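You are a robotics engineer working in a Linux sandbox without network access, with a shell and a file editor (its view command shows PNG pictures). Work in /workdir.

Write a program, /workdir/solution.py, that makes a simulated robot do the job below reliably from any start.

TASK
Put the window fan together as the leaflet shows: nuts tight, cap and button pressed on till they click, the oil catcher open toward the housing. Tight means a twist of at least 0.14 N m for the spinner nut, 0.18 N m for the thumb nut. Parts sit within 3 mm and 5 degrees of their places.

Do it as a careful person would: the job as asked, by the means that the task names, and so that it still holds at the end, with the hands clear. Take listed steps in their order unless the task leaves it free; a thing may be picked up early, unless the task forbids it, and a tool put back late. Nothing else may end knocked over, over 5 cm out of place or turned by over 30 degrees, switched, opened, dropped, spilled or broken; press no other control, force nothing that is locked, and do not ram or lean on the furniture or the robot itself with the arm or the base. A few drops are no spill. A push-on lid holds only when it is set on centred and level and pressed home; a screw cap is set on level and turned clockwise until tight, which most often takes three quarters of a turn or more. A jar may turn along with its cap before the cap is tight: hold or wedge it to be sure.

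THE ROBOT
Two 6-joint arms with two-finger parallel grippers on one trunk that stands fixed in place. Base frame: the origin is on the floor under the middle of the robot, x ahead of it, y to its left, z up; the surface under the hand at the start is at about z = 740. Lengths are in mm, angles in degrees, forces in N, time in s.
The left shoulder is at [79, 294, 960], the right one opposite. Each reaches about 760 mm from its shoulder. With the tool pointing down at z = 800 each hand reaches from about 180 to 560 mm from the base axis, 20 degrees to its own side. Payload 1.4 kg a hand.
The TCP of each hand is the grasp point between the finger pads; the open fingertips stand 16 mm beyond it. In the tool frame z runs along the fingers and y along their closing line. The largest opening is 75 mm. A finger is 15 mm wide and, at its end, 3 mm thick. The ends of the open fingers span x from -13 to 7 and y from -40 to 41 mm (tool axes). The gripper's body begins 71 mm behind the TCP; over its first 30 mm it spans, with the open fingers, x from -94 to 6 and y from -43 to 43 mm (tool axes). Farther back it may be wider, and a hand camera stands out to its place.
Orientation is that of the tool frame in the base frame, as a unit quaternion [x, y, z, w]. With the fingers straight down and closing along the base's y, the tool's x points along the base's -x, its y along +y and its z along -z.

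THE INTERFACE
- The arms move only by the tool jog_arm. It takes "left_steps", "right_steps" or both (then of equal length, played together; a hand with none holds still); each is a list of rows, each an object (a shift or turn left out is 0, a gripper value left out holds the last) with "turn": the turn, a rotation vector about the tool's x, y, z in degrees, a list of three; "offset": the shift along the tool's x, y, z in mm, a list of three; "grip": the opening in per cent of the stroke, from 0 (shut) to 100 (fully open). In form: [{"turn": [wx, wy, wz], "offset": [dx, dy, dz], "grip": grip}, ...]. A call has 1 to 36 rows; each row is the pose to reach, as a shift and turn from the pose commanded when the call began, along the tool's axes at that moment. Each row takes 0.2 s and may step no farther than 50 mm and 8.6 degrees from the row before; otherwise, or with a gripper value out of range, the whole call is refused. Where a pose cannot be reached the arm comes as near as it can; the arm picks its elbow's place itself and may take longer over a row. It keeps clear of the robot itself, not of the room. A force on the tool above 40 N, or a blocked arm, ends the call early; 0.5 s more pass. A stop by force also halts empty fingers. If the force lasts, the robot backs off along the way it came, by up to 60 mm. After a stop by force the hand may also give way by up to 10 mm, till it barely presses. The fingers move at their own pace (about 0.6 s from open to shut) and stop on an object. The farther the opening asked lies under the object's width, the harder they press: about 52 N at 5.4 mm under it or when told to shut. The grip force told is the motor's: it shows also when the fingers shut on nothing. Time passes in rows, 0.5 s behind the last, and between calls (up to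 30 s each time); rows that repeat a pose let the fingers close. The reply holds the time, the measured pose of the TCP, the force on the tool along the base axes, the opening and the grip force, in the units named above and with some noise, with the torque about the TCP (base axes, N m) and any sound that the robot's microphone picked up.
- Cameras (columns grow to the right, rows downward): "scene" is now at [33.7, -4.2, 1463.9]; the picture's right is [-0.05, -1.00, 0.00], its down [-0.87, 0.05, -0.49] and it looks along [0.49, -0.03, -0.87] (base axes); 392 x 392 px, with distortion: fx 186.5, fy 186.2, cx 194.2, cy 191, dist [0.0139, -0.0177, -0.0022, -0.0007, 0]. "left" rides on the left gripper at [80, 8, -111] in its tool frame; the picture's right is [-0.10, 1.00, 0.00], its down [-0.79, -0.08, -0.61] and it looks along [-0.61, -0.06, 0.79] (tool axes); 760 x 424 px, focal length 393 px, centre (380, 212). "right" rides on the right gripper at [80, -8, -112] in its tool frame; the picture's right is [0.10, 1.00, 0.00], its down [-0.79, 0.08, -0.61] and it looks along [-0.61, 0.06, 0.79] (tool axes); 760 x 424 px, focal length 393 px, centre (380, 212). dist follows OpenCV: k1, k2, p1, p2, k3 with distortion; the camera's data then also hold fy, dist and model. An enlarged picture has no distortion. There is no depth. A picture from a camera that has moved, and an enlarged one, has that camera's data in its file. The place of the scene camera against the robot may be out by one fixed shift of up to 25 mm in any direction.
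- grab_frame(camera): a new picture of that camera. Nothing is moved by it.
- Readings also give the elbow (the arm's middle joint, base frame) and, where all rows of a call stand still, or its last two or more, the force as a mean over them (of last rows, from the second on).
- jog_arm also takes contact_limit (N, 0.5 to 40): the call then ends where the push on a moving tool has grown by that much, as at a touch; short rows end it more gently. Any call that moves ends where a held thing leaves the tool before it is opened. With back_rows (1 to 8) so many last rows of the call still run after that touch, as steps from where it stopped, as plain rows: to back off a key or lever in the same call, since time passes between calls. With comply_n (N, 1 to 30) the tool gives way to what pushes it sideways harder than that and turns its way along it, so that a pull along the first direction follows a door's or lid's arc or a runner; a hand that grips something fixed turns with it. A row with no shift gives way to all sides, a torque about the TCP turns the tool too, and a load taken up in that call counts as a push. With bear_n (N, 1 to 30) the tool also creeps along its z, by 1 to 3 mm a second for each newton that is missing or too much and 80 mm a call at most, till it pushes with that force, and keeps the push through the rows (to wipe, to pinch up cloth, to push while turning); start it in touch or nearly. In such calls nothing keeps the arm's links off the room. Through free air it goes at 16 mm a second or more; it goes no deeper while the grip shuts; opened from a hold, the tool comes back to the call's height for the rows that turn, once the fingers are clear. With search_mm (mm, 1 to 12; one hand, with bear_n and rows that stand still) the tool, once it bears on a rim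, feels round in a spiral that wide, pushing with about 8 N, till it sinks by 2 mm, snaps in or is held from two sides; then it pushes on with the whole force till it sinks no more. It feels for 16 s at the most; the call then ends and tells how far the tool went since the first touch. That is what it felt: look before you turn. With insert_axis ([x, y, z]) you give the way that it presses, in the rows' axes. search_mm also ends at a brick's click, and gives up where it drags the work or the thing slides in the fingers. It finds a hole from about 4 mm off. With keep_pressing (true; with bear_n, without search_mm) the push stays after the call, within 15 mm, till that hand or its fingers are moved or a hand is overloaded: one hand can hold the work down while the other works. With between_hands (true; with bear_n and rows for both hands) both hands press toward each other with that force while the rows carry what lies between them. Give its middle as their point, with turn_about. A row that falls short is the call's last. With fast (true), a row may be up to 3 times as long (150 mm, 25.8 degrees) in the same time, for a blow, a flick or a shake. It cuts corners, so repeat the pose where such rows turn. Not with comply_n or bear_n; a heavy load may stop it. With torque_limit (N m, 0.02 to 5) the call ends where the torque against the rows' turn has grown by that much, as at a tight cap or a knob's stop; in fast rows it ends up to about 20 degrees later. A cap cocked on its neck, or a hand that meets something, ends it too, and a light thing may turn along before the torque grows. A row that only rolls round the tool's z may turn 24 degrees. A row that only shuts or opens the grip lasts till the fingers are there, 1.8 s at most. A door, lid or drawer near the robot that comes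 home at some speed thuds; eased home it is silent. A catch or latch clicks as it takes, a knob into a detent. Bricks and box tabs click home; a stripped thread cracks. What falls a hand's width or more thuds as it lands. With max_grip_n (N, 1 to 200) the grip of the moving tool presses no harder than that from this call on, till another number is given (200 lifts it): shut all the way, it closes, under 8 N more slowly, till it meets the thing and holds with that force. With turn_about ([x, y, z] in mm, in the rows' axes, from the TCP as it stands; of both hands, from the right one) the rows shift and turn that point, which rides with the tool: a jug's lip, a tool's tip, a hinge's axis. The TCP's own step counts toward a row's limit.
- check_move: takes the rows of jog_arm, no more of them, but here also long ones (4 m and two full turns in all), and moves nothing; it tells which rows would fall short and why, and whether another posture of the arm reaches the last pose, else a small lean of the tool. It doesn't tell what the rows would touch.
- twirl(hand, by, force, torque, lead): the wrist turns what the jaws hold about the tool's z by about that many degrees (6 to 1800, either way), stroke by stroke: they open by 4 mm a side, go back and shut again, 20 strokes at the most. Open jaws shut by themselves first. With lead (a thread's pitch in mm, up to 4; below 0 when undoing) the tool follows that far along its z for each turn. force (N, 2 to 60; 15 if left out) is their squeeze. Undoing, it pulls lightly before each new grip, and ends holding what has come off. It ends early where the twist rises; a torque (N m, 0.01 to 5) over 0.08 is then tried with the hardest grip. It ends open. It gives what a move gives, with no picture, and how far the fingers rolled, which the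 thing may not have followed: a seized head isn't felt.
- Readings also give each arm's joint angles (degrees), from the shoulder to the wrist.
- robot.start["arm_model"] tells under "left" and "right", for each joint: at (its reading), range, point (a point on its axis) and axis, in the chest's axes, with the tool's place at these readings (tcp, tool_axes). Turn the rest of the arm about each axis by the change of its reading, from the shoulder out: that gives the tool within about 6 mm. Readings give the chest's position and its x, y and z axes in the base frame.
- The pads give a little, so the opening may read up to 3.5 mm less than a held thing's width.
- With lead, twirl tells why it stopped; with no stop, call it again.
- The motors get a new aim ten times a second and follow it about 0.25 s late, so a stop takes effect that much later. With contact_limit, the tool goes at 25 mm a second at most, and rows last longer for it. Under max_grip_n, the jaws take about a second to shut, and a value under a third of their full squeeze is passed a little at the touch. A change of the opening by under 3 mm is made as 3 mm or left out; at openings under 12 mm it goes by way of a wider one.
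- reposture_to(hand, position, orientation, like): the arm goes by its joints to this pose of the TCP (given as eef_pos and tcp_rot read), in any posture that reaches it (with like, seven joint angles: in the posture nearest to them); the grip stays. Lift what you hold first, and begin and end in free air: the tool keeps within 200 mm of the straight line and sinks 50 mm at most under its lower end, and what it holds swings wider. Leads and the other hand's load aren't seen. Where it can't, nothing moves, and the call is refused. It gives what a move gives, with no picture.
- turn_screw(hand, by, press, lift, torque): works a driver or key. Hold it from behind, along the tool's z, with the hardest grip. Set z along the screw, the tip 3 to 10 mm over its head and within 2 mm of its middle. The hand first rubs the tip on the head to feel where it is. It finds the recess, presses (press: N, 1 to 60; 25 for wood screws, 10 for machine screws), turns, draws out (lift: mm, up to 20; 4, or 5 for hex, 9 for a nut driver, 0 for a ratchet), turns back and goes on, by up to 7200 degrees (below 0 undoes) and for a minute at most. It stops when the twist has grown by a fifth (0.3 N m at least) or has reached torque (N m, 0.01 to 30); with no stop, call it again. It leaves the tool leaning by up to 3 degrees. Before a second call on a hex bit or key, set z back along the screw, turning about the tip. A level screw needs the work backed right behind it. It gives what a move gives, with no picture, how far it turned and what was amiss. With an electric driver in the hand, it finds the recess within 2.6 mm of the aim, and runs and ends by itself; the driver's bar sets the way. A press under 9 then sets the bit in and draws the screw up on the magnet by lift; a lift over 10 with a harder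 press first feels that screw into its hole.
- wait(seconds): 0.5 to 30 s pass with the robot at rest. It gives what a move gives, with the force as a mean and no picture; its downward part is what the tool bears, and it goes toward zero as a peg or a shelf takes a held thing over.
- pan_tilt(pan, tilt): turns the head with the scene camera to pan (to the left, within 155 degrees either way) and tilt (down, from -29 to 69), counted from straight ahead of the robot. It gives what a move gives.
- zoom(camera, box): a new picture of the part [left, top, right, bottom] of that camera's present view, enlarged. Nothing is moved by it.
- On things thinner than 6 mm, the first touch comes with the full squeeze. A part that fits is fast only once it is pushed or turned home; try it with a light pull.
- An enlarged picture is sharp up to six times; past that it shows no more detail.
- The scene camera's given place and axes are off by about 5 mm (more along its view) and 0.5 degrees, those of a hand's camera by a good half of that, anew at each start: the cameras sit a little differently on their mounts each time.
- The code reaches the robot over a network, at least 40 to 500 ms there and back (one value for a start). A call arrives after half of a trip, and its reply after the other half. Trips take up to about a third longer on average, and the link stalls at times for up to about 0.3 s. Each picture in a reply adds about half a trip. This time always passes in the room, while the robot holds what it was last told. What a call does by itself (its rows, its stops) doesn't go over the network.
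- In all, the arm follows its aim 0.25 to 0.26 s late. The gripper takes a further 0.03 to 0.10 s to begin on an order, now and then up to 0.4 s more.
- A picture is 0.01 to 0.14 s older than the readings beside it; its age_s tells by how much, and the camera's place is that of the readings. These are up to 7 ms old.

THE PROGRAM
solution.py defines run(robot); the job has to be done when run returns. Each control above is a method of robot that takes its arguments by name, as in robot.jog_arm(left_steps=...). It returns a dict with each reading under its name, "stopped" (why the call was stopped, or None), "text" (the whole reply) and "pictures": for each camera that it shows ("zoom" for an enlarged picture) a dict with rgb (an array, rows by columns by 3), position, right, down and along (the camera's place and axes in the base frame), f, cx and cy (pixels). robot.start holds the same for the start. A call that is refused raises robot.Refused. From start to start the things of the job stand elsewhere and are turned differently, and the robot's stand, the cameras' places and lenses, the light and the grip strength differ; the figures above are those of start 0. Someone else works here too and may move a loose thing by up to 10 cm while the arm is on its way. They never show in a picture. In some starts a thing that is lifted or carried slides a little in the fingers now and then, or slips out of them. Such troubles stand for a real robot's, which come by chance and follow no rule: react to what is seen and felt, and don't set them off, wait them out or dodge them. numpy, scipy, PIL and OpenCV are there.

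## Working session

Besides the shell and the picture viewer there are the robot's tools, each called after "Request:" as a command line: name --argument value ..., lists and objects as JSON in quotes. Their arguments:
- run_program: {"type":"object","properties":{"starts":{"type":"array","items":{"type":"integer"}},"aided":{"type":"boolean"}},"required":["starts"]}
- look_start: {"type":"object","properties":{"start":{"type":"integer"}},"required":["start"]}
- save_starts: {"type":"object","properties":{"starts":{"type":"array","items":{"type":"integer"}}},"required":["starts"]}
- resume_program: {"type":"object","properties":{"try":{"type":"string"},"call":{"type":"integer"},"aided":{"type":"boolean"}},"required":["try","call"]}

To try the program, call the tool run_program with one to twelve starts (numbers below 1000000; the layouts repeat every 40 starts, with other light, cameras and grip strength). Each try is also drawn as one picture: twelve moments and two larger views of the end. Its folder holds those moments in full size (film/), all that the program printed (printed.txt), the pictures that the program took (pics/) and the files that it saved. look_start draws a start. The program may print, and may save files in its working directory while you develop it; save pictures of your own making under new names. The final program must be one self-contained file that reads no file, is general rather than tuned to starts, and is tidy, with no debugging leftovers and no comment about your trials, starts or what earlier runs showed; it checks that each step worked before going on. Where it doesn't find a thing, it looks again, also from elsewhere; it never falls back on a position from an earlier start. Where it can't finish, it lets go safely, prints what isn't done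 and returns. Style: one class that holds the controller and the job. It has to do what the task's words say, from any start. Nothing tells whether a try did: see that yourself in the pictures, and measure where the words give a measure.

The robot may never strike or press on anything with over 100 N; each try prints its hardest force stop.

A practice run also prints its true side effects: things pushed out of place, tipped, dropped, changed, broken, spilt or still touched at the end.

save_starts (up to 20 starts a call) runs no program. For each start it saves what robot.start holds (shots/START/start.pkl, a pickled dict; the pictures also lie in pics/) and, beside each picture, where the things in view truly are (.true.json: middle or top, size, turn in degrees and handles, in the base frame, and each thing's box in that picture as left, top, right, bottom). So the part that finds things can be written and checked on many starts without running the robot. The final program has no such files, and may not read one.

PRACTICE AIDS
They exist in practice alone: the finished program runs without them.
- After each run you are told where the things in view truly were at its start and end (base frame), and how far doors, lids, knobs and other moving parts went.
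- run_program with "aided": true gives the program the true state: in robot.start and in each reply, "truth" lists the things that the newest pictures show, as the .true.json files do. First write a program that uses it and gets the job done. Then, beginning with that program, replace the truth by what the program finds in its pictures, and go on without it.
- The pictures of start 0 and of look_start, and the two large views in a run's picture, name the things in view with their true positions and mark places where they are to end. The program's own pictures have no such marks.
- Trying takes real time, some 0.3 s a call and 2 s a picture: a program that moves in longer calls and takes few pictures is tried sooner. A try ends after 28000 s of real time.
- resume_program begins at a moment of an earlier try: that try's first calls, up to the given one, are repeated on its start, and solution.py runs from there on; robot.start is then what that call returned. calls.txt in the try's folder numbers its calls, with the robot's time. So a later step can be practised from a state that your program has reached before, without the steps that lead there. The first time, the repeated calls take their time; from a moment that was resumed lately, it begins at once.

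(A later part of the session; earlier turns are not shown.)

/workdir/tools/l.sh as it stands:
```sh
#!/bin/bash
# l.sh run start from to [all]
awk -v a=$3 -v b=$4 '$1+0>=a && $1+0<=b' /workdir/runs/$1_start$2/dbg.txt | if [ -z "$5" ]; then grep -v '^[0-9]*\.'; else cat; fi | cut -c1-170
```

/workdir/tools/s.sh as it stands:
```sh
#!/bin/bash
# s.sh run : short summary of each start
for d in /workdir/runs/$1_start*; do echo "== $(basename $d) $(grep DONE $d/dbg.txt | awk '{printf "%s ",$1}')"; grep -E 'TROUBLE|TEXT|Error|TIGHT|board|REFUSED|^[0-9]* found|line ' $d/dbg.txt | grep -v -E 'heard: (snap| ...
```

```bash
cd /workdir; tools/s.sh 016 170 24
```

```text
== 016_start0 178 216 292 324 457 479 658 793 826 868 904 
220 TROUBLE it isn't where it was
243 TEXT ['stopped in row 5 (left hand): the held thing left the tool; the commanded pose is now the measured one']
245 TROUBLE the arm was stopped on its way
778 TEXT ['stopped in row 10 (right hand): the held thing left the tool; the commanded pose is now the measured one']
907 END T[1,-1,0]/0 T[0,-2,0]/0 T[0,-2,0]/0 T[1,-1,0]/0 T[0,-1,0]/0 T[1,-1,0]/0 T[1,-1,-1]/0 T[-1,0,-1]/0 T[1,-1,0]/0 T[1,0,0]/0 T[0,0,0]/0 
== 016_start1 148 189 218 280 405 433 684 852 879 911 942 
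19 found fan guard 0.30 [ 625.2 -360.7 780.7] tilt 1 dir 132 yaw 91.0 | err [-1.4 -0.7 0.7] tilt 0 yaw -89.0
235 board [-22.14 39.64 -10.6 ]
817 TEXT ['stopped in row 10 (right hand): the held thing left the tool; the commanded pose is now the measured one']
957 board [-19.09 23.24 -10.68]
958 END T[0,0,0]/0 T[-1,-1,0]/0 T[2,-1,0]/0 T[0,0,0]/0 T[0,0,0]/0 T[1,0,0]/0 T[1,-1,-1]/0 T[0,0,-1]/0 T[1,0,0]/0 T[1,-1,0]/0 T[0,0,0]/0 
== 016_start13 184 239 278 414 535 568 755 884 911 962 995 
134 TROUBLE no hand can take it as it lies
143 found brass spacer 0.23 [408.5 294. 750. ] tilt 1 dir 37 yaw 179.9 | err [ 2. 4. -6.] tilt 0 yaw -80.0
143 TROUBLE no hand can take it as it lies
152 found brass spacer 0.07 [405.6 291.7 756. ] tilt 0 dir 5 yaw -0.0 | err [-1. 1.7 -0. ] tilt 0 yaw -80.0
325 TROUBLE it doesn't sit on its seat
864 TEXT ['stopped in row 10 (right hand): the held thing left the tool; the commanded pose is now the measured one']
998 END T[0,0,0]/0 T[1,0,0]/0 T[0,1,0]/0 T[-1,0,0]/0 T[0,0,0]/0 T[1,0,0]/0 T[-1,1,-1]/0 T[0,0,-1]/0 T[1,0,0]/0 T[-1,-2,0]/90 T[0,-1,0]/0 
== 016_start15 183 219 247 444 572 672 918 1108 1135 1204 
20 found speed button 0.27 [ 553.8 -229. 749.9] tilt 0 dir -18 yaw -0.0 | err [-1. -1.6 -2.1] tilt 90 yaw 178.0
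264 board [-8.38 36.43 -10.75]
286 board [-16.25 56.42 -15.84]
312 board [-45.7 3.97 -22.18]
336 board [-47.22 45.1 -31.86]
378 TROUBLE it doesn't sit on its seat
586 board [-8.55 -20.63 0.91]
611 board [-22.99 6.44 -6.38]
636 board [-30.54 17.19 -9.74]
645 found speed button 0.11 [ 184. -399.4 752.2] tilt 79 dir -0 yaw -0.2 | err [-373.8 -183.9 0.2] tilt 90 yaw 170.0
840 TEXT ['stopped in row 11 (right hand): the held thing left the tool; the commanded pose is now the measured one']
1067 TEXT ['stopped in row 10 (right hand): the held thing left the tool; the commanded pose is now the measured one']
1204 TROUBLE no hand can take it as it lies
1218 found speed button 0.11 [ 184. -347. 752.2] tilt 79 dir -0 yaw -0.0 | err [-373.8 -131.5 0.2] tilt 90 yaw 171.0
1218 TROUBLE no hand can take it as it lies
1227 found speed button 0.05 [ 184.1 -340.1 752.2] tilt 79 dir -0 yaw -0.1 | err [-373.8 -124.6 0.2] tilt 90 yaw 171.0
1227 TROUBLE no hand can take it as it lies
1236 found speed button 0.03 [ 184. -398.5 752.2] tilt 79 dir -0 yaw -0.2 | err [-373.8 -183. 0.2] tilt 90 yaw 171.0
1236 TROUBLE no hand can take it as it lies
1245 found speed button 0.02 [ 184. -397.4 752.2] tilt 79 dir -0 yaw -0.1 | err [-373.8 -181.9 0.2] tilt 90 yaw 171.0
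1245 TROUBLE no hand can take it as it lies
1254 found speed button 0.01 [ 184.1 -349.2 752.3] tilt 80 dir -0 yaw -0.1 | err [-373.8 -133.7 0.3] tilt 90 yaw 171.0
1254 TROUBLE no hand can take it as it lies
1255 END T[0,1,0]/0 T[0,0,0]/0 T[-1,1,0]/0 T[0,0,0]/0 T[0,0,0]/0 T[1,0,0]/0 T[1,0,-1]/0 T[-1,0,-1]/0 T[1,0,0]/0 T[0,0,0]/90 T[209,-78,-34]/90 
== 016_start2 163 192 223 362 536 612 833 
19 found fan guard 0.25 [ 614. -359.4 780. ] tilt 1 dir -176 yaw 132.5 | err [-1.6 1.4 0. ] tilt 0 yaw 133.0
278 TROUBLE it doesn't sit on its seat
552 TROUBLE the hand doesn't get to its place
565 TROUBLE the fingers missed it
578 found fan guard 0.22 [ 589. -346.8 780. ] tilt 1 dir -178 yaw 128.0 | err [-1.6 0.9 -0. ] tilt 0 yaw 128.0
771 TEXT ['stopped in row 5 (left hand): the held thing left the tool; the commanded pose is now the measured one']
877 TEXT ['heard: thud, thud']
882 TROUBLE the fingers missed it
893 TROUBLE it doesn't sit on its seat
907 found thumb nut 0.00 NONE
916 found thumb nut 0.00 NONE
916 TROUBLE it isn't to be seen
925 found thumb nut 0.00 NONE
925 TROUBLE it isn't to be seen
934 found thumb nut 0.00 NONE
934 TROUBLE it isn't to be seen
943 found thumb nut 0.00 NONE
943 TROUBLE it isn't to be seen
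944 END T[-1,-1,0]/0 T[-2,0,0]/0 T[1,0,0]/0 T[0,-1,0]/0 T[0,0,0]/0 T[0,-1,0]/0 T[0,0,-1]/0 T[156,174,-1]/0 T[-95,-295,-112]/27 T[110,395,0]/0 T[10,-378,-36]/0 
== 016_start5 178 211 244 329 474 500 643 778 805 872 901 
123 found spinner nut 0.30 [ 473.3 -280.7 753.1] tilt 0 dir 39 yaw -0.0 | err [ 4.1 -6. -5.9] tilt 30 yaw -103.0
262 board [-22.8 43.28 -10.96]
271 found oil catcher 0.24 [405.4 340.8 774.6] tilt 90 dir -56 yaw -146.2 | err [-1.4 1.3 -0.4] tilt 0 yaw 34.0
271 TROUBLE no hand can take it as it lies
280 TROUBLE no hand can take it as it lies
289 found spinner nut 0.29 [ 469.4 -279.6 758.5] tilt 17 dir 134 yaw 120.3 | err [ 0.2 -5. -0.5] tilt 30 yaw -103.0
289 found red washer 0.09 [625. 66.4 752.6] tilt 0 dir 175 yaw 0.0 | err [ 5.9 1.4 -8.4] tilt 0 yaw -101.0
289 TROUBLE no hand can take it as it lies
298 found red washer 0.03 [618.5 65.6 760.5] tilt 0 dir 170 yaw 0.0 | err [-0.5 0.6 -0.5] tilt 0 yaw -101.0
745 TEXT ['stopped in row 8 (right hand): the held thing left the tool; the commanded pose is now the measured one']
821 TROUBLE it isn't clear how it lies
917 board [-19.6 29.34 -11.29]
918 END T[0,-1,0]/0 T[0,-1,0]/0 T[2,1,0]/0 T[0,-1,0]/0 T[0,-1,0]/0 T[1,-1,0]/0 T[1,0,-1]/0 T[0,0,-1]/0 T[1,-1,0]/0 T[1,-1,0]/90 T[0,1,0]/0 
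== 016_start8 178 261 294 386 544 635 859 1004 1194 1286 1316 
15 found housing 0.29 [633.3 -24.1 804.5] tilt 0 dir 53 yaw -89.0 | err [-14.7 9.9 5.5] tilt 0 yaw -88.0
19 found fan guard 0.30 [ 727.1 -285. 780.6] tilt 1 dir 138 yaw 90.2 | err [-2.1 -0. 0.6] tilt 0 yaw -90.0
194 board [-5.92 8.4 -2.05]
222 board [-11.63 -5.06 0.84]
310 board [-33.6 35.48 -9.66]
354 TROUBLE it doesn't sit on its seat
564 board [-17.26 -41.05 10.26]
573 found guard cap 0.26 [ 562.1 -514.7 752.6] tilt 30 dir -77 yaw -90.2 | err [-1.8 -1.2 -0.4] tilt 27 yaw -10.0
606 TROUBLE it doesn't sit on its seat
972 TEXT ['stopped in row 3 (right hand): the held thing left the tool; the commanded pose is now the measured one']
1114 TROUBLE it doesn't go on
1215 TROUBLE the hand doesn't get to its place
1333 board [-20.41 28.2 -10.31]
1345 board [-11.82 -20.03 11.03]
1346 END T[-1,0,0]/0 T[1,-1,0]/0 T[-2,1,0]/0 T[0,-1,0]/0 T[0,0,0]/0 T[0,-1,0]/0 T[0,0,-1]/0 T[-1,0,-1]/0 T[0,-1,0]/0 T[0,0,0]/180 T[-1,0,0]/0 
```

```bash
cd /workdir; cat src/c_things.py
```

```text
# ---------------------------------------------------------------- the gripper and the fan

TABLE, BOARD_TOP = 740.0, 750.0
BOARD_HALF, BOARD_GYRATION = np.array([165.0, 140.0]), 130.0
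STUDS = ((-82.8, 82.8), (82.8, -82.8))
BUTTON_PIN = (35.0, -129.0)
BORE, HOUSING_TOP, FEET = 80.8, 60.0, 5.0
BLUE = (-0.17, -0.48, -0.53, 0.35, 0.15, 0.15)
STROKE, SHUT = 75.0, 3.0
PAD_POINT = np.array([0.5, 0.0, 10.0])
# A finger's edge as its camera sees it; y counts from the face of the pad.
FINGER_EDGE = np.array([(7, 21, -45), (7, 7.2, -12.1), (6.3, 2.8, 15.7), (6.3, 0, 15.7), (-4.1, 0, 15.7), (-9.8, -0.4, 8),
                        (-21.3, 0.2, -3), (-33, 0.9, -17), (-45, 1.6, -31)])


@functools.cache
def gripper_shape(opening, solid=True):
    shape, seen_from = new_shape(2.0), unit((0.6, 0, -0.8))
    for side in (1, -1):
        edge, root, back = ((np.array(p) + (0, opening / 2, 0)) * (1, side, 1) for p in (
            FINGER_EDGE, [(7, 0, -63), (7, 27, -63), (-75, 0, -63)], [(-4.1, 2.8, 15.7), (7, 0, -12.1), (-33, 7.2, -17)]))
        for a, b in zip(edge, edge[1:]):
            add_line(shape, a, b, seen_from, seen_from, weight=3.0 if a[2] == b[2] else 1.0)
        add_solid(shape, np.r_[edge[1:8], back], shrink=-0.8)
        add_solid(shape, np.r_[edge[[0, 1, 7, 8]], back[1:], root], shrink=-0.8)
    add_solid(shape, corners((-94, -62, -240), (8, 62, -60)), shrink=-1.0)
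    shape.solids = shape.solids if solid else []
    return shape


def gripper_balls(opening):
    """Balls that fill the fingers, the gripper's body, its camera and the wrist."""
    tip, heel = (5.2, 1.4, 14.5, 1.4), (-3.5, 1.4, 14.5, 1.4)
    rods = [(tip, tip), (heel, heel), (tip, heel), (tip, (3.6, 3.6, -12, 3.6)), ((3.6, 3.6, -12, 3.6), (-4, 13, -56, 12)),
            (heel, (-26, 3.6, -13, 3.6)), ((-26, 3.6, -13, 3.6), (-66, 10, -62, 10)), ((0, 1.6, 12, 1.6), (-35, 11, -58, 11))]
    finger = np.concatenate([samples(a, b, 0.8 * (a[3] + b[3])) for a, b in rods]) + (0, opening / 2, 0, 0)
    camera = carry(shift(80, 0, -112) @ turn(y=-37.7), grid((-11, 11), (-21, -7, 7, 21), (-12, 12)))
    return np.r_[finger, finger * (1, -1, 1, 1), grid((-80, -55, -30, -5), (-33, -11, 11, 33), (-72,), (14,)),
                 grid((-91,), range(-40, 41, 10), (-58,), (5,)), grid((-44,), (0,), (-115, -160, -200, -240), (45,)),
                 grid((20, 45), (0,), (-108,), (15,)), grid((80,), (-8, 8), (-112,), (14,)), np.c_[camera, np.full(len(camera), 3)]]


def free_run(tool, way, thing):
    """How far the shut fingers go along a way till they meet a thing."""
    return np.argmax(clearance(shifts(np.outer(range(60), way)) @ tool, gripper_balls(SHUT), [thing]) < 0)


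def housing_shape():
    shape = add_box(new_shape(4.0), (-105, -105, 0), (105, 105, HOUSING_TOP), 1.0, foot=0.3)
    shape.solids[0].hollow = hull(np.r_[circle(BORE + 0.5, 6.3, 48), circle(BORE + 0.5, 200, 48)], 0.5)
    add_lathe(shape, [(100, HOUSING_TOP), (BORE, HOUSING_TOP, 1.0), (BORE, 6.3, 0, 0.2), (0, 6.3)], solid=False)
    add_lathe(shape, [(29.7, 5), (29.7, 19, 2.0), (0, 19)])
    add_box(shape, (13, -146.7, 0), (56.8, -100, 30), 2.0, foot=0.3)
    add_box(shape, (-70.2, -137.1, 0), (-9.7, -100, 26.8), 0.5, ((-66.9, -133.8, 3), (-13, -90, 60)), foot=0.3)
    for side in (-1, 1):
        for y, half in ((26.1, 70.4), (52.2, 48.3)):
            for end in (-half, half):
                add_line(shape, (end, side * y - 9, 6), (end, side * y + 9, 6), weight=0.3)
    add_solid(shape, corners((-90, -90, -FEET), (90, 90, 0)))
    shape.spacing = 1.5
    add_lathe(shape, [(3.9, 19), (3.9, 81.3, 1.0), (0, 81.3)])
    add_lathe(shape, [(3, 30), (3, 40.6, 0.7), (0, 40.6)], BUTTON_PIN)
    for at in STUDS:
        add_lathe(shape, [(8, HOUSING_TOP), (8, 98, 0.5), (0, 98)], at)
        add_lathe(shape, [(2.8, 98), (2.8, 114.4, 0.7), (0, 114.4)], at)
    return shape


def guard_shape():
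    shape = add_lathe(new_shape(4.0), [(0, 0), (96.2, 0, 0, 0.5), (96.2, 40), (92.2, 40), (92.2, 37)])
    for a, side in itertools.product(range(0, 360, 45), (-2, 2)):
        add_line(shape, *carry(turn(z=a), [(30, side, 40), (88, side, 40)]), weight=0.3)
    shape.spacing = 1.2
    add_lathe(shape, [(20, 40), (20, 52, 0.5), (0, 52)])
    add_lathe(shape, [(3.9, 52), (3.9, 60, 0.7), (0, 60)])
    for at in STUDS:
        add_lathe(shape, [(0, 36), (12, 36), (12, 40), (4.3, 40), (4.3, 36)], at, bore=4.3)
        out = unit(np.r_[at, 0])
        for side in (np.cross(UP, out), np.cross(out, UP)):
            for z, face in ((36, -UP), (40, UP)):
                add_line(shape, 97 * out + 7.6 * side + z * UP, 107 * out + 7.6 * side + z * UP, face, side)
        add_solid(shape, carry(turn(z=heading(out)), corners((95, -7.6, 36), (110, 7.6, 40))))
    return shape


def round_shape(spacing, *profiles, bore=None):
    shape = new_shape(spacing)
    for profile in profiles:
        add_lathe(shape, profile, bore=bore)
    return shape


def bush(radius, height):
    return [(4.5, 2), (4.5, 1, 0, 0.3), (5.5, 0), (radius, 0), (radius, height), (5.5, height, 0, 0.5), (4.5, height - 1, 0, 0.5), (4.5, 2)]


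def wheel_shape():
    shape = round_shape(1.5, bush(19.8, 30), bore=5.5)
    return add_solid(shape, np.r_[circle(70, 2), circle(70, 17)], np.r_[circle(20, -9), circle(20, 40)])


def kind(name, shape, colour, seat, width, grips, turns=36, fastening=None, engage=0.0, band=None, weight=0.1):
    """A part of the fan.

    colour: brightness and two hues against the table's, then their spreads. seat: its pose on the housing.
    width, grips: what the fingers close on, and where. turns: in how many ways it looks the same about its axis.
    engage: how far over its seat it first meets the housing. band: of a large part, the radii by which it is known.
    """
    body = np.concatenate([solid.points for solid in shape.solids])
    radius = np.hypot(*shape.solids[0 if turns == 2 else -1].points[:, :2].T).max()
    face = np.concatenate([circle(r, 0) for r in (np.linspace(*band, 4) * 0.95 if band else np.linspace(0.4, 0.7, 4) * radius)])
    return Record(name=name, shape=shape, colour=np.reshape(colour, (2, 3)), seat=seat, width=width, grips=np.array(grips, float),
                  turns=turns, fastening=fastening, engage=engage, band=band, weight=weight, body=body, pose=None, placed=False,
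                  middle=UP * body[:, 2].max() / 2, radius=radius, face=face, done=False, last=None, doubts=[],
                  reversible=name in ("brass spacer", "red washer"))


def on_axis(*heights):
    return grid((0,), (0,), heights)


def fan_housing():
    housing = kind("housing", housing_shape(), (0.38, 0.02, 0.07, 0.1, 0.05, 0.05), np.eye(4), 0, (), turns=1, band=(83, 110))
    housing.radius = 105.0
    return housing


def fan_parts():
    """The parts in the leaflet's order."""
    ring = round_shape(3.0, [(76.4, 30), (76.4, 0), (78, 0), (80, 36)], [(79.8, 40), (79.8, 52), (76.4, 52), (76.4, 40)],
                       [(80, 36), (89, 36), (89, 38), (80, 41)], bore=76.4)
    spinner = round_shape(1.2, [(4, 5), (4, 0), (15.6, 0), (15.6, 16), (11.2, 22, 0, 0.5), (0.5, 26, 0, 0), (0, 26)])
    thumb_nut = round_shape(1.0, [(3.2, 2), (3.6, 0), (8, 0), (8, 4)],
                            [(8, 4), (13.1, 4), (13.1, 16), (4.2, 16, 0, 0.5), (3.2, 15), (3.2, 5)], bore=4.2)
    cap = round_shape(1.2, [(3.5, 5), (3.5, 0), (17, 0), (17, 11, 0.5), (8, 12.6, 0, 0), (0, 13)])
    button = round_shape(1.0, [(3.5, 5), (3.5, 0), (12.2, 0), (12.2, 17.9), (10.06, 20), (0, 20)])
    catcher = add_box(new_shape(2.0), (-25, -25, 0), (25, 25, 26), 2.8, ((-22, -22, 3), (22, 22, 40)))
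    return [
        kind("brass spacer", round_shape(1.0, bush(11, 12), bore=5.5), (-0.35, 0.24, 1.0, 0.3, 0.08, 0.22), shift(z=20.5), 22,
             on_axis(8, 10, 12), engage=61, weight=0.35),
        kind("grease ring", ring, (-0.35, -0.01, -0.02, 0.17, 0.05, 0.05), shift(z=25), 3.5,
             grid((0,), (-78.1, 78.1), (48, 51)), engage=35, band=(78, 94), weight=0.9),
        kind("fan wheel", wheel_shape(), BLUE, shift(z=32.5), 40, on_axis(24, 27), engage=49, band=(8, 68), weight=0.6),
        kind("red washer", round_shape(1.0, bush(13, 5), bore=5.5), (-0.42, 0.86, 0.6, 0.3, 0.2, 0.2), shift(z=62.5), 26,
             on_axis(6, 8), engage=19),
        kind("spinner nut", spinner, (0.38, 0, -0.01, 0.14, 0.07, 0.08), shift(z=67.5), 31, on_axis(9, 11, 13), fastening=0.14, engage=14),
        kind("fan guard", guard_shape(), (0.28, 0.02, 0.07, 0.14, 0.05, 0.06), shift(z=62), 40, on_axis(48, 50), turns=2,
             engage=16, band=(25, 95), weight=1.2),
        *(kind("thumb nut", thumb_nut, (-1.05, 0, -0.03, 0.3, 0.08, 0.1), shift(*at, 102), 26, on_axis(9, 11, 13), fastening=0.18,
               engage=12) for at in STUDS),
        kind("guard cap", cap, BLUE, shift(z=115), 34, on_axis(8, 10), fastening="click", engage=7),
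        kind("oil catcher", catcher, (-0.2, 0.33, 1.03, 0.4, 0.1, 0.24), shift(-40, -132.4, 30) @ turn(x=-90), 50,
             grid((-11, 0, 11), (0,), (13,)), turns=4, engage=24),
        kind("speed button", button, (-0.3, -0.02, -0.04, 0.18, 0.04, 0.05), shift(*BUTTON_PIN, 31), 24.5, on_axis(9, 11, 13),
             fastening="click", engage=11),
    ]


def board_pushes():
    """Pushes on a board's edge under which a finger doesn't slide: the point, the way, the length and the board's move."""
    for out, along, slant in itertools.product(circle(1, 0, 4), np.linspace(-0.85, 0.85, 7), range(-45, 46, 15)):
        point, way = np.r_[BOARD_HALF, 0] * (out + along * np.cross(UP, out)), carry(turn(z=slant), -out)
        lever = np.cross(UP, point) / BOARD_GYRATION
        force = np.linalg.solve(np.eye(3) + np.outer(lever, lever), way)
        for length in range(20, 81, 15) if angle(force, -out) < 28 else ():
            yield point, way, length, pose(length * force) @ turn(z=np.degrees(length * lever @ force / BOARD_GYRATION))


def like(part, T, model):
    """Of the poses in which a part looks as in T, the one that is turned most like `model`."""
    twist = heading(T[:3, :3].T @ swing(model[:3, 2], T[:3, 2])[:3, :3] @ model[:3, 0])
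    return T @ turn(z=twist if part.turns > 4 else twist - wrap(twist, 360 / part.turns))


def grasps_of(part):
    """Tool poses in a part's frame, by grip point, tilt, turn under which the part sits the same, and other turn."""
    yaws = np.array([turn(z=a) for a in range(0, 360, 10)])
    yaws = yaws[None, ::9] if part.turns == 4 else yaws.reshape(part.turns, -1, 4, 4)
    tilts = np.array([tool_down(0, tilt) @ pose(-PAD_POINT) for tilt in range(-180, 180, 5)])
    return yaws @ (shifts(part.grips)[:, None] @ tilts)[:, :, None, None]


def way_off(tools):
    """The upward direction in which open fingers leave what lies between them."""
    closing = tools[..., :3, 1]
    return unit(UP - closing * closing[..., 2:])
```

```bash
cd /workdir; for s in 5 15 8 13; do echo == $s; grep -E 'oil catcher' runs/016_start$s/dbg.txt | grep -v spot | cut -c1-170 | tail -14; done
```

```text
== 5
813 plan oil catcher 16.63 direct inf pick 1.02 place 2.88 False
817 inspect oil catcher 0.95 [407.6 343.7 774.7] tilt 86 dir 124 yaw 60.8 | err [ 0.9 4.2 -0.3] tilt 0 yaw 34.0
817 plan oil catcher 22.81 direct inf pick 2.17 place 2.88 False
821 inspect oil catcher 0.98 [410.3 338.3 773.6] tilt 97 dir 124 yaw -54.5 | err [ 3.6 -1.2 -1.4] tilt 0 yaw 34.0
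823 plan oil catcher 16.89 direct inf pick 0.94 place 2.88 False
827 inspect oil catcher 0.97 [407.2 341.4 774.9] tilt 89 dir 124 yaw 48.2 | err [ 0.5 1.9 -0.1] tilt 0 yaw 34.0
832 held oil catcher 0.71 [-1.77 -0.58 10.08 0.82 10.99 0.48] 49.60
838 plan oil catcher 10.95 direct inf pick 1.03 place 2.88 False
841 inspect oil catcher 0.91 [439.6 298.2 764.1] tilt 180 dir 38 yaw -1.7 | err [-0. -0.2 1.1] tilt 90 yaw 88.0
841 plan oil catcher 8.84 direct 8.84 pick 0.95 place 2.88 True
844 inspect oil catcher 1.00 [440. 298.8 764.4] tilt 179 dir 84 yaw -1.8 | err [0.4 0.4 1.4] tilt 90 yaw 88.0
849 held oil catcher 0.97 [-0.63 -0.27 -0.91 0.59 -0.95 -0.4 ] 49.30
858 held oil catcher 0.96 [4.9 0.03 4.93 0.03 2.5 0.01] 49.30
872 DONE oil catcher T[1,-1,0]/90/175 t 1707.50
== 15
645. found oil catcher 0.96 [543.8 334.8 774.7] tilt 90 dir 151 yaw 60.7 | err [ 1.1 1.2 -0.3] tilt 0 yaw -121.0
1135 plan oil catcher 8.96 direct inf pick 1.55 place 2.86 False
1140 inspect oil catcher 0.92 [543.6 335.6 776.9] tilt 91 dir -31 yaw 133.5 | err [0.8 2. 1.9] tilt 0 yaw -121.0
1140 plan oil catcher 18.67 direct inf pick 1.30 place 2.86 False
1143 inspect oil catcher 0.99 [544.1 332.1 777.1] tilt 91 dir -32 yaw 117.8 | err [ 1.4 -1.5 2.1] tilt 0 yaw -121.0
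1151 held oil catcher 1.00 [1.51 -0.03 -2.14 -0.3 0.23 -0.83] 49.10
1158 plan oil catcher 10.89 direct inf pick 0.96 place 2.86 False
1161 inspect oil catcher 0.92 [441. 273.5 765.4] tilt 179 dir 129 yaw -88.6 | err [0.2 1.9 2.4] tilt 90 yaw 1.0
1166 held oil catcher 0.84 [-0.69 -0.04 0.47 0.31 -1.27 -0.07] 49.10
1171 plan oil catcher 8.62 direct 8.62 pick 0.99 place 2.86 True
1174 inspect oil catcher 0.98 [438.9 269. 765.4] tilt 179 dir 83 yaw 0.2 | err [0.1 1.4 2.4] tilt 90 yaw 90.0
1179 held oil catcher 0.96 [-0.47 -0.08 -0.35 0.44 0.18 -0.57] 49.10
1188 held oil catcher 0.98 [5.99 -0.12 6.55 -0.38 4.12 0.31] 49.10
1204 DONE oil catcher T[0,0,0]/90/-178 t 2150.00
== 8
1205 held oil catcher 0.95 [-9.48 -0.31 9.64 1.17 -12.76 0. ] 49.40
1224 plan oil catcher 5.03 direct 5.03 pick 1.26 place 3.13 True
1227 MISS oil catcher 0.56
1228 inspect oil catcher 0.78 [450.4 370.1 754.9] tilt 4 dir 90 yaw 78.1 | err [14.1 -0.2 1.9] tilt 90 yaw -102.0
1228 plan oil catcher 15.67 direct inf pick 1.51 place 3.13 False
1230 inspect oil catcher 0.84 [440. 373.1 755. ] tilt 2 dir 176 yaw 77.5 | err [3.7 2.8 2. ] tilt 90 yaw -102.0
1236 held oil catcher 0.86 [1.49 0.13 -0.52 -0.34 1.67 0.45] 49.20
1241 plan oil catcher 13.32 direct inf pick 0.94 place 3.13 False
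1244 inspect oil catcher 0.84 [410.8 359.4 756.2] tilt 4 dir 145 yaw -0.9 | err [2.4 3.2 3.2] tilt 90 yaw 179.0
1250 held oil catcher 0.90 [-0.15 0.02 0.15 2.32 0.55 1.51] 50.20
1256 plan oil catcher 5.16 direct 5.16 pick 0.94 place 3.13 True
1259 inspect oil catcher 0.86 [411.6 358.6 764.8] tilt 89 dir 131 yaw 41.3 | err [ 1.2 3.5 -0.2] tilt 180 yaw -138.0
1264 held oil catcher 0.86 [0.68 0.09 -0.98 -1.63 0.17 -0.98] 49.70
1286 DONE oil catcher T[0,0,0]/180/100 t 2375.60
== 13
19. found oil catcher 0.50 [492. 378.2 753.6] tilt 0 dir 171 yaw 171.2 | err [-1.2 1.8 0.6] tilt 90 yaw -9.0
88. found oil catcher 1.07 [491.3 377.4 753.8] tilt 180 dir 89 yaw -98.5 | err [-1.9 1. 0.8] tilt 90 yaw -9.0
111. found oil catcher 0.76 [492.3 378.4 753.3] tilt 0 dir 166 yaw 171.3 | err [-0.9 2. 0.3] tilt 90 yaw -9.0
143. found oil catcher 1.03 [491.2 377.4 753.8] tilt 180 dir 79 yaw -98.4 | err [-2. 1. 0.8] tilt 90 yaw -9.0
152. found oil catcher 0.99 [490.9 377.4 754. ] tilt 180 dir 53 yaw -98.8 | err [-2.3 1. 1. ] tilt 90 yaw -9.0
911 plan oil catcher 11.22 direct inf pick 0.97 place 2.94 False
916 inspect oil catcher 0.92 [493. 378.8 755.6] tilt 179 dir 115 yaw -98.3 | err [-0.2 2.4 2.6] tilt 90 yaw -9.0
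927 held oil catcher 0.88 [1.31 -0.07 0.09 -0.05 -1.51 -0.95] 49.30
933 plan oil catcher 8.60 direct 8.60 pick 1.21 place 2.94 True
936 inspect oil catcher 1.00 [256.9 -0.6 752.6] tilt 180 dir 165 yaw -44.6 | err [-1.7 -1.1 -0.4] tilt 90 yaw 45.0
941 held oil catcher 0.98 [-0.45 -0.04 -1.02 -0.6 -0.89 -0.49] 49.10
962 DONE oil catcher T[-1,-2,0]/90/-179 t 1712.50
```

View /workdir/runs/016_start5/film.png

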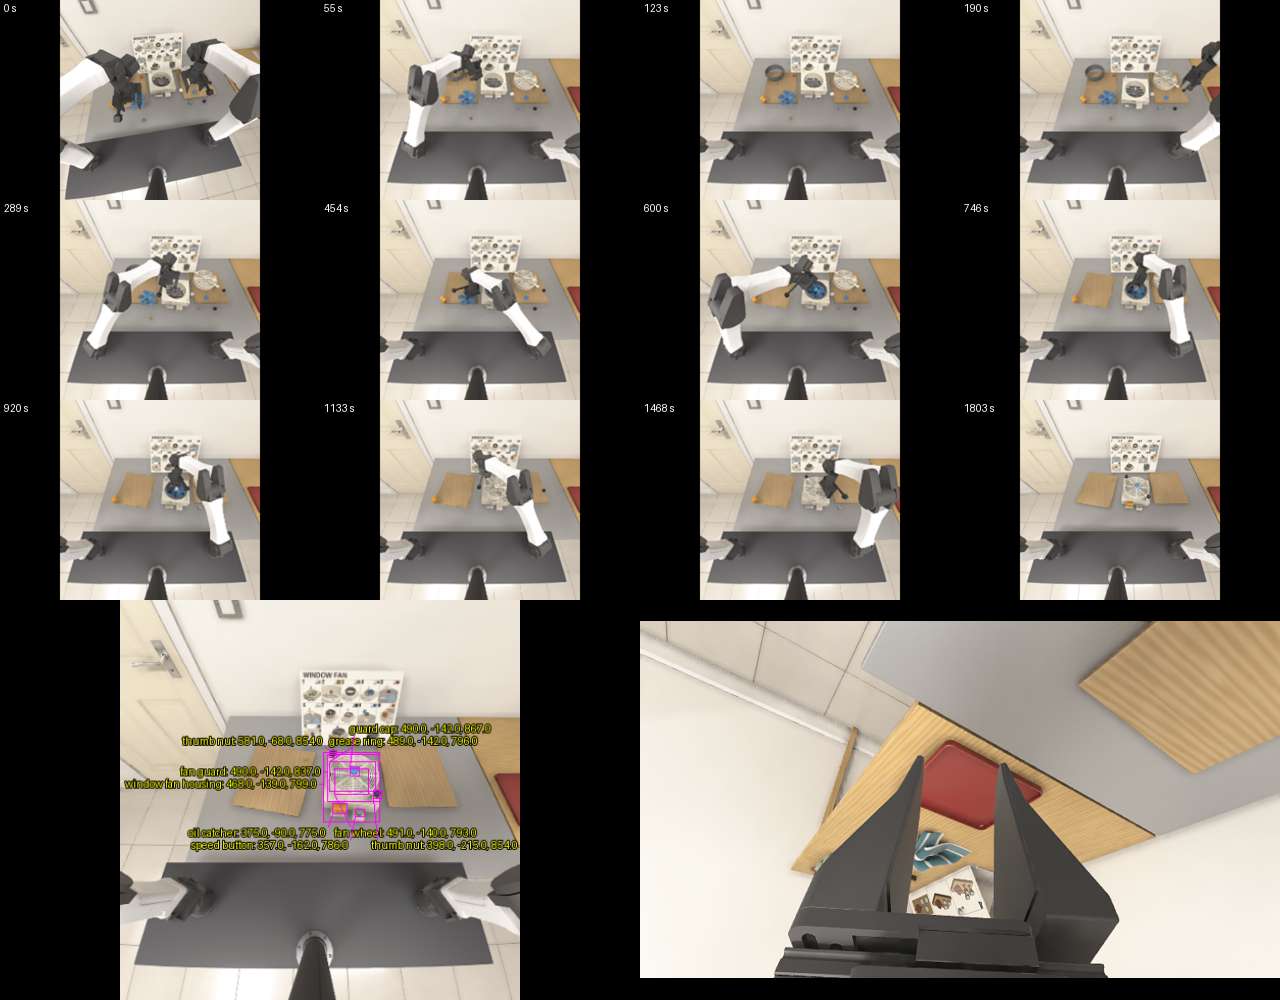

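```bash
cd /workdir
tools/l.sh 016 2 833 895 all | grep -v spot | cut -c1-160 | head -70
```

```text
833  seat using 0.98 84 [0.7 0.7 -0.2 -0.6] guard 0.91 330 [0.6 -0.4 -0.5 -0.1] part 0.87 [-0.1 0.7 0.7 0.2 0.3 0. ]
833  gap [-0.3 -0. -0.4] 0.59 T[0,0,-1]/0/-14
833 DONE thumb nut T[0,0,-1]/0/-14 t 1416.50
833 plan thumb nut 10.69 direct 10.69 pick 1.70 place 3.55 True
833   way left [0. 0. 11.] 15 [-67. 55. 87. 17. -28. 111.] [-46. 44. 68. 51. -7. -26.]
837.   options 46/180:61,0.98 46/180:61,0.98 46/180:61,0.98
837.   free 61.36 61.78 [0. 0. 0.4 -0. -0.1 -0. ]
837 inspect thumb nut 0.98 [ 389. -126.6 753.7] tilt 46 dir 180 yaw -180.0 | err [1.4 2.2 1.7] tilt 47 yaw -80.0
838.   settle [-1.5 -0. -0.7] [0.13 0.24 -0.73 0.78 -0.07 -0.12]
839.   settle [-0.5 -0.5 1.3] [0.04 0.12 0.23 -0.45 -0.1 0.08]
840  gripped 25.70 [0.6 2. -1.1 -0.4 0. -0.3]
842 held thumb nut 0.84 [-1.86 -0.09 -1.13 0.02 0.32 -0.08] 25.70
843 watch 0.50 [462.8 47.4 804.5] tilt 0 dir -155 yaw -87.1 | err [-0.7 0.1 5.5] tilt 0 yaw -87.0
847  seat using 0.88 108 [0.2 -0.7 0.4 0.2] guard 0.79 598 [0. -1.3 0.2 0. ] part 0.92 [-0.5 -0. 0.8 0.4 -0.3 -0.1]
848.   settle [-0.9 1.9 -1.5] [-0.09 0.19 -0.66 0.23 -0.04 -0.11]
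850  seat using 0.92 94 [-0.3 -0.3 0.1 -0.4] guard 0.83 567 [-0.4 -1. -0.5 -0. ] part 0.92 [0.1 0. -0.1 0. 0.1 -0. ]
851.   settle [0.5 -0.3 3.2] [-0.04 -0.09 0.89 -0.79 -0.07 -0.07]
852.   settle [0.1 -0. 0.3] [-0.02 -0.09 0.24 -0.2 -0.07 -0.05]
853   lower 10.35 11.98 [0.7 -0.8 12. -0.1 -0.1 0.2] T[-1,-1,12]/1/78
854   lower 6 10.08 [0.6 -0.7 10.1 -0.1 -0.1 0.2] T[-1,-1,10]/1/78
855   lower 4 9.59 [0.5 -0.5 9.6 0. -0.2 0.2] T[-1,-1,10]/1/78
857   jiggle 4.71 [0.3 -0.6 4.7 -0.1 -0.3 0.2] T[-1,-1,5]/0/79
859   nut on 4.28 T[-1,-1,5]/0/79
864  seat using 0.96 72 [-0.4 -1.3 0.3 0.3] guard 0.87 533 [-0.5 -1.9 -0.3 0.2] part 0.88 [-0.3 -0. 1.1 0.1 0.6 -0. ]
864  gap [-0. 0.2 5.2] 0.34 T[-1,-1,5]/0/79
864 stroke left 22 5.01
868  seat using 0.95 71 [0.8 -2.2 0. 0.3] guard 0.91 433 [0.7 -2.7 -0.1 0.1] part 0.86 [1. -2.2 0.5 -0.1 -0.2 0. ]
868  gap [0. 0.2 5.7] 0.32 T[-1,-1,5]/0/79
872.   settle [-0.7 1.1 -2.9] [-0.05 -0.23 -0.25 0.08 -0.05 -0.14]
873.   settle [-0.7 1. -2.7] [-0.05 -0.08 -0.47 0.25 -0.08 0.02]
875.   spin 110 True 0.04 0.04 13.01 T[3,-5,12]/1/-32
876.   spin 210 True 0.05 0.05 12.91 T[-3,-7,12]/1/-132
877 TEXT ['heard: thud, thud']
881.   settle [0. -0.7 1.5] [0.06 0.07 0.23 -0.15 -0.01 0.17]
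882 TROUBLE the fingers missed it
884 stroke left 22 5.01
889  seat using 0.86 83 [1.4 -2.8 0.1 0.4] guard 0.88 409 [1.3 -3.1 -0.5 0.2] part 0.41 [0.1 -1.3 -4. 3.2 1.4 -0. ]
893  seat using 0.96 131 [1. -1.9 0.8 0.3] guard 0.89 560 [0.9 -2.4 0.4 0.1] part 0.38 [-3.5 1.6 4.3 -0.7 -3.2 0. ]
893 TROUBLE it doesn't sit on its seat
```

```bash
cd /workdir; cat tools/j.py; python3 tools/j.py 016 2 866 882 left; grep -n "FRICTION_LAG\|SERVO_GIVE\|^BACKLASH" src/a_geo.py
```

```text
# j.py run start from to hand : commanded (composed) vs read joints
import sys; sys.path.insert(0,'/workdir/tools')
from replay import entries
exec(''.join(open('/workdir/src/'+f).read() for f in ('a_geo.py','b_shape.py','c_things.py')))
np.set_printoptions(precision=1,suppress=True,linewidth=200)
run,st,a,b,h=sys.argv[1:6]; aim=None
for n,(name,kw,r) in enumerate(entries(f'/workdir/runs/{run}_start{st}')):
    if n>int(b): break
    if isinstance(r,str) or h+'_eef_pos' not in r:
        if n>=int(a) and not isinstance(r,str): print(n,name,kw.get('camera'),r.get('t'),[ (np.array(v['position']),v.get('age_s')) for v in r['pictures'].values()])
        continue
    T=pose(r[h+'_eef_pos'],Rotation.from_quat(r[h+'_tcp_rot']).as_matrix()); rows=kw.get(h+'_steps',[])
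    if aim is None: aim=T
    if name=='reposture_to' and kw['hand']==h: aim=pose(kw['position'],Rotation.from_quat(kw['orientation']).as_matrix())
    if rows: aim=aim@from_six(np.r_[rows[-1]['offset'],rows[-1]['turn']])
    if n>=int(a): print(' '.join(' '.join(str(x) for x in (n,name[:3],len(rows),r['t'],'cmd',arm_joints(h,aim)[0],'d',arm_joints(h,T)[0]-arm_joints(h,aim)[0],'ja',r[h+'_joint angles'][1:5],'F',r[h+'_contact_force'],'cam',(T@from_six(CAMERA_MOUNT[h]))[:3,3])).split()))
866 wai 0 1478.2 cmd [-44.6 60. 31.8 79.5 -0.2 -5.4] d [-0.3 -1.8 2.2 -1.8 -0.6 -0.4] ja [58.3, 0.0, 34.0, 77.7] F [-2.3, 1.7, -0.5] cam [ 334.8 20.6 1000.9]
867 grab_frame left None [(array([ 334.7,   20.3, 1000.9]), 0.038)]
868 zoom left None [(array([ 334.7,   20.3, 1000.9]), 0.021)]
869 jog 3 1479.9 cmd [-44.6 60. 31.8 79.5 -0.2 -5.4] d [-0.3 -1.7 2.3 -1.8 -0.3 -0.5] ja [58.4, 0.0, 34.0, 77.8] F [-2.1, 2.2, -1.4] cam [ 334.5 20.7 1000.2]
870 jog 5 1481.5 cmd [-45.4 57.9 39.4 72.7 -0.2 -6.2] d [ 0.2 1.3 -1. 1.2 -0.3 0.3] ja [59.2, 0.0, 38.2, 73.9] F [1.5, -1.4, -0.1] cam [334.4 17.4 977.1]
871 jog 12 1484.5 cmd [ -42.3 47. 59.6 69.8 -4.3 -103.4] d [ 0. 1.2 -0.3 0.6 -0.3 0.7] ja [48.1, 0.0, 59.3, 70.3] F [3.8, -3.7, 0.6] cam [ 345.4 -119.5 982.4]
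872 jog 3 1485.6 cmd [ -42.4 46.6 59.5 69.7 -4.4 -103.6] d [ 0.1 1.2 -0.1 0.5 -0.2 0.7] ja [47.8, 0.0, 59.3, 70.2] F [1.6, -0.9, 0.6] cam [ 345.8 -119.7 985.1]
873 jog 3 1486.8 cmd [ -42.4 46.5 59.4 69.7 -4.4 -103.7] d [ 0.1 1.2 0.3 0.2 -0.2 0.6] ja [47.8, 0.0, 59.4, 70.2] F [2.2, -1.3, -0.2] cam [ 345.9 -119.7 985.5]
874 jog 3 1488.3 cmd [ -42.4 46.4 59.1 69.9 -4.4 -103.7] d [ 0.1 1. 0.5 0.4 -0.1 0.3] ja [47.4, 0.0, 59.4, 70.4] F [-2.7, 2.0, 0.1] cam [ 345.7 -119.9 988.1]
875 jog 12 1491.2 cmd [-46.2 58.7 38.1 73.5 0.6 3.6] d [ 0.3 -0.8 0.5 -0.5 -0.4 -0.3] ja [58.0, 0.0, 38.3, 73.2] F [-4.0, 3.6, -1.2] cam [346.1 26. 983.8]
876 jog 11 1494.0 cmd [-49.3 47.1 57.8 69.8 5.1 100.3] d [-0. 0.6 -0.7 0.8 0.2 -0.5] ja [47.6, 0.0, 57.4, 70.4] F [1.3, -2.0, 1.6] cam [478.1 -9.8 996.1]
877 jog 3 1495.4 cmd [-49.3 47.1 57.8 69.8 5.1 100.3] d [ 0. 0.5 -0.6 0.7 0.2 -0.5] ja [47.6, 0.0, 57.4, 70.4] F [1.8, -1.4, 0.7] cam [478.1 -9.6 996.1]
878 jog 3 1496.6 cmd [-49.3 47.2 57.7 69.9 5.1 100.3] d [ 0. 0.5 -0.5 0.6 0.2 -0.5] ja [47.6, 0.0, 57.4, 70.4] F [1.1, -1.8, 0.8] cam [478.1 -9.6 996. ]
879 jog 12 1499.6 cmd [-44.8 58. 39.1 73.2 -1. -6.6] d [-0.3 -0.6 0.2 -0.3 0.4 0.5] ja [57.4, 0.0, 39.3, 73.0] F [-3.6, 2.7, 0.3] cam [334.2 17.7 984.3]
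880 jog 11 1502.3 cmd [ -42.4 46.4 59.2 69.7 -4.4 -103.7] d [ 0.1 1.3 -0.5 0.6 -0.2 0.6] ja [47.7, 0.0, 58.7, 70.4] F [2.4, -1.6, 0.2] cam [ 347. -120.7 989.2]
881 jog 3 1503.5 cmd [ -41.9 46.4 59.6 69.6 -5.2 -103.7] d [-0.2 1.2 -0.5 0.6 0.4 0.4] ja [47.5, 0.0, 59.1, 70.2] F [0.7, -0.6, -0.2] cam [ 348.7 -119. 988.8]
882 jog 3 1504.7 cmd [ -41.9 46.4 59.7 69.5 -5.2 -103. ] d [-0.2 1.1 -0.6 0.6 0.5 -0.1] ja [47.5, 0.0, 59.1, 70.1] F [1.7, -1.6, 0.8] cam [ 348.7 -118.8 988.8]
113:SERVO_GIVE = np.degrees(1 / np.array([80.0, 80.0, 80.0, 10.0, 10.0, 10.0]))  # degrees per N m, reading against command
114:FRICTION_LAG = np.array([0.2, 0.6, 0.4, 0.45, 0.3, 0.3])
115:BACKLASH = np.array([0.18, 0.04, 0.0, 0.0, 0.08, 0.06])
```

```bash
cd /workdir; sed -n 95,183p src/a_geo.py; cat tools/replay.py | head -30
```

```text
def shifts(offsets):
    T = np.tile(np.eye(4), (len(offsets), 1, 1))
    T[:, :3, 3] = offsets
    return T


# ---------------------------------------------------------------- the arms' geometry

SIDE = {"left": 1.0, "right": -1.0}
JOINT_LOW = np.array([-140.0, -88.0, 22.0, -88.0, -88.0, -118.0])
JOINT_HIGH = np.array([140.0, 118.0, 175.0, 88.0, 88.0, 118.0])
UPPER_ARM, FOREARM, FOREARM_CRANK, WRIST_LINK = 264.0, 245.0, 60.0, 73.9
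TCP_FROM_WRIST = np.array([44.0, 0.0, 166.3])
JOINT_AXES = (2, 1, 1, 1, 0, 2)
LINKS = ((20.0, 0, 0), (0, 0, UPPER_ARM), (-FOREARM_CRANK, 0, FOREARM), (0, 0, WRIST_LINK), (0, 0, 0), TCP_FROM_WRIST)
LINK_WEIGHTS = ((1, 12.2, (0, 0, 130)), (2, 8.3, (-54, 0, 120)), (3, 4.5, (0, 0, 55)), (4, 3.4, (0, 0, 10)),
                (5, 5.9, (0, 0, 75)))
JOINT_GIVE = np.array([0.05, 0.05, 0.04, 0.33, 0.3, 0.3])  # degrees per N m, not seen by the readings
SERVO_GIVE = np.degrees(1 / np.array([80.0, 80.0, 80.0, 10.0, 10.0, 10.0]))  # degrees per N m, reading against command
FRICTION_LAG = np.array([0.2, 0.6, 0.4, 0.45, 0.3, 0.3])
BACKLASH = np.array([0.18, 0.04, 0.0, 0.0, 0.08, 0.06])
CAMERA_MOUNT = {"left": (80.043, 7.837, -111.769, -28.408, -31.356, 91.723),
                "right": (79.978, -7.769, -111.949, -30.552, -27.691, 81.102)}
# An arm's errors: the zero of each joint, the pose of its base, the pose of its camera.
ERROR_SPREAD = np.array([0.5, 0.6, 0.6, 3.0, 1.5, 3.0, 15, 15, 15, 0.5, 0.5, 0.1, 2.5, 2.5, 2.5, 0.3, 0.3, 0.3])
USUAL_ERRORS = np.r_[np.zeros(10), -1.0, np.zeros(7)]


def arm_base(hand):
    return np.array([60.0, 300.0 * SIDE[hand], 960.0])


def arm_frames(hand, joints):
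    """The frames of the six joints and, last, of the tool."""
    T, frames = pose(arm_base(hand)), []
    for value, axis, link in zip(joints, JOINT_AXES, LINKS):
        T = T @ turn(*np.eye(3)[axis] * value)
        frames.append(T)
        T = T @ pose(link)
    return frames + [T]


def arm_joints(hand, T):
    """The joint angles for tool poses (... x 4 x 4), and the degrees left to the nearest limit."""
    R = T[..., :3, :3]
    wrist = T[..., :3, 3] - R @ TCP_FROM_WRIST - arm_base(hand)
    pan = np.arctan2(wrist[..., 1], wrist[..., 0])
    out = np.cos(pan)[..., None] * R[..., 0, :] + np.sin(pan)[..., None] * R[..., 1, :]
    across = np.cos(pan)[..., None] * R[..., 1, :] - np.sin(pan)[..., None] * R[..., 0, :]
    pitch = np.arctan2(out[..., 2], R[..., 2, 2]) % (2 * np.pi)
    yaw = -np.arcsin(np.clip(across[..., 2], -1, 1))
    roll = np.arctan2(across[..., 0], across[..., 1])
    reach = np.hypot(wrist[..., 0], wrist[..., 1]) - LINKS[0][0] - WRIST_LINK * np.sin(pitch)
    rise = wrist[..., 2] - WRIST_LINK * np.cos(pitch)
    fore = np.hypot(FOREARM, FOREARM_CRANK)
    cosine = (reach ** 2 + rise ** 2 - UPPER_ARM ** 2 - fore ** 2) / (2 * UPPER_ARM * fore)
    bend = np.arccos(np.clip(cosine, -1, 1))
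    shoulder = np.arctan2(reach, rise) - np.arctan2(fore * np.sin(bend), UPPER_ARM + fore * np.cos(bend))
    elbow = bend + np.arctan2(FOREARM_CRANK, FOREARM)
    joints = np.degrees(np.stack([pan, shoulder, elbow, pitch - shoulder - elbow, yaw, roll], -1))
    spare = np.minimum(joints - JOINT_LOW, JOINT_HIGH - joints).min(-1)
    return joints, spare - 100 * np.maximum(cosine - 1, 0)


def jacobian(frames, point):
    """Turns a force (N) at a point and a torque (N m) into the joints' torques."""
    axes = np.array([T[:3, axis] for T, axis in zip(frames, JOINT_AXES)])
    return np.c_[np.cross(axes, point - np.array(frames[:6])[:, :3, 3]) / 1000, axes]


def sag(hand, joints):
    """How far the arm's weight bends its joints beyond their readings."""
    frames = arm_frames(hand, joints)
    return JOINT_GIVE * sum(-weight * jacobian(frames, carry(frames[link], middle))[:, 2] * (np.arange(6) <= link)
                            for link, weight, middle in LINK_WEIGHTS)


def base_error(hand, errors):
    return about(arm_base(hand), from_six(errors[6:12]))


def true_tool(hand, bent_joints, errors):
    return base_error(hand, errors) @ arm_frames(hand, bent_joints + errors[:6])[-1]


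def true_mount(hand, errors):
    return from_six(CAMERA_MOUNT[hand]) @ from_six(errors[12:18])


# replay.py rundir [stop call] : runs ./solution.py (or SOL=) on the logged replies; debug goes to tmp/rp
import sys,pickle,os,cv2,numpy as np
class End(BaseException): pass
def entries(run):
    with open(run+'/log.pkl','rb') as f:
        while True:
            try: yield pickle.load(f)
            except (EOFError,pickle.UnpicklingError): return
def unpack(r):
    for v in r['pictures'].values(): v['rgb']=cv2.imdecode(np.frombuffer(v['rgb'],np.uint8),1)
    return r
def replay(run,stop=10**9,sol=None,show=True):
    g={}; sol=sol or os.environ.get('SOL','/workdir/solution.py'); exec(compile(open(sol).read(),sol,'exec'),g); G=g['G']; G.replay=True; G.show=show; G.dir='/workdir/tmp/rp'; os.system('rm -rf /workdir/tmp/rp; mkdir -p /workdir/tmp/rp'); it=entries(run)
    class R:
        class Refused(Exception): pass
        start=unpack(next(it)[2])
        def __getattr__(s,name):
            def f(**kw):
                G.n+=1; e=next(it,None)
                if e is None or e[0]!=name or G.n>stop: print('replay ends at',G.n,name,e and e[0]); raise End()
                if isinstance(e[2],str): raise s.Refused(e[2])
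                g['_note'](e[2]); return unpack(e[2])
            return f
    g['_note'](R.start)
    try: g['run'](R())
    except End: pass
    return g
if __name__=='__main__': replay(sys.argv[1],*map(int,sys.argv[2:]))
```

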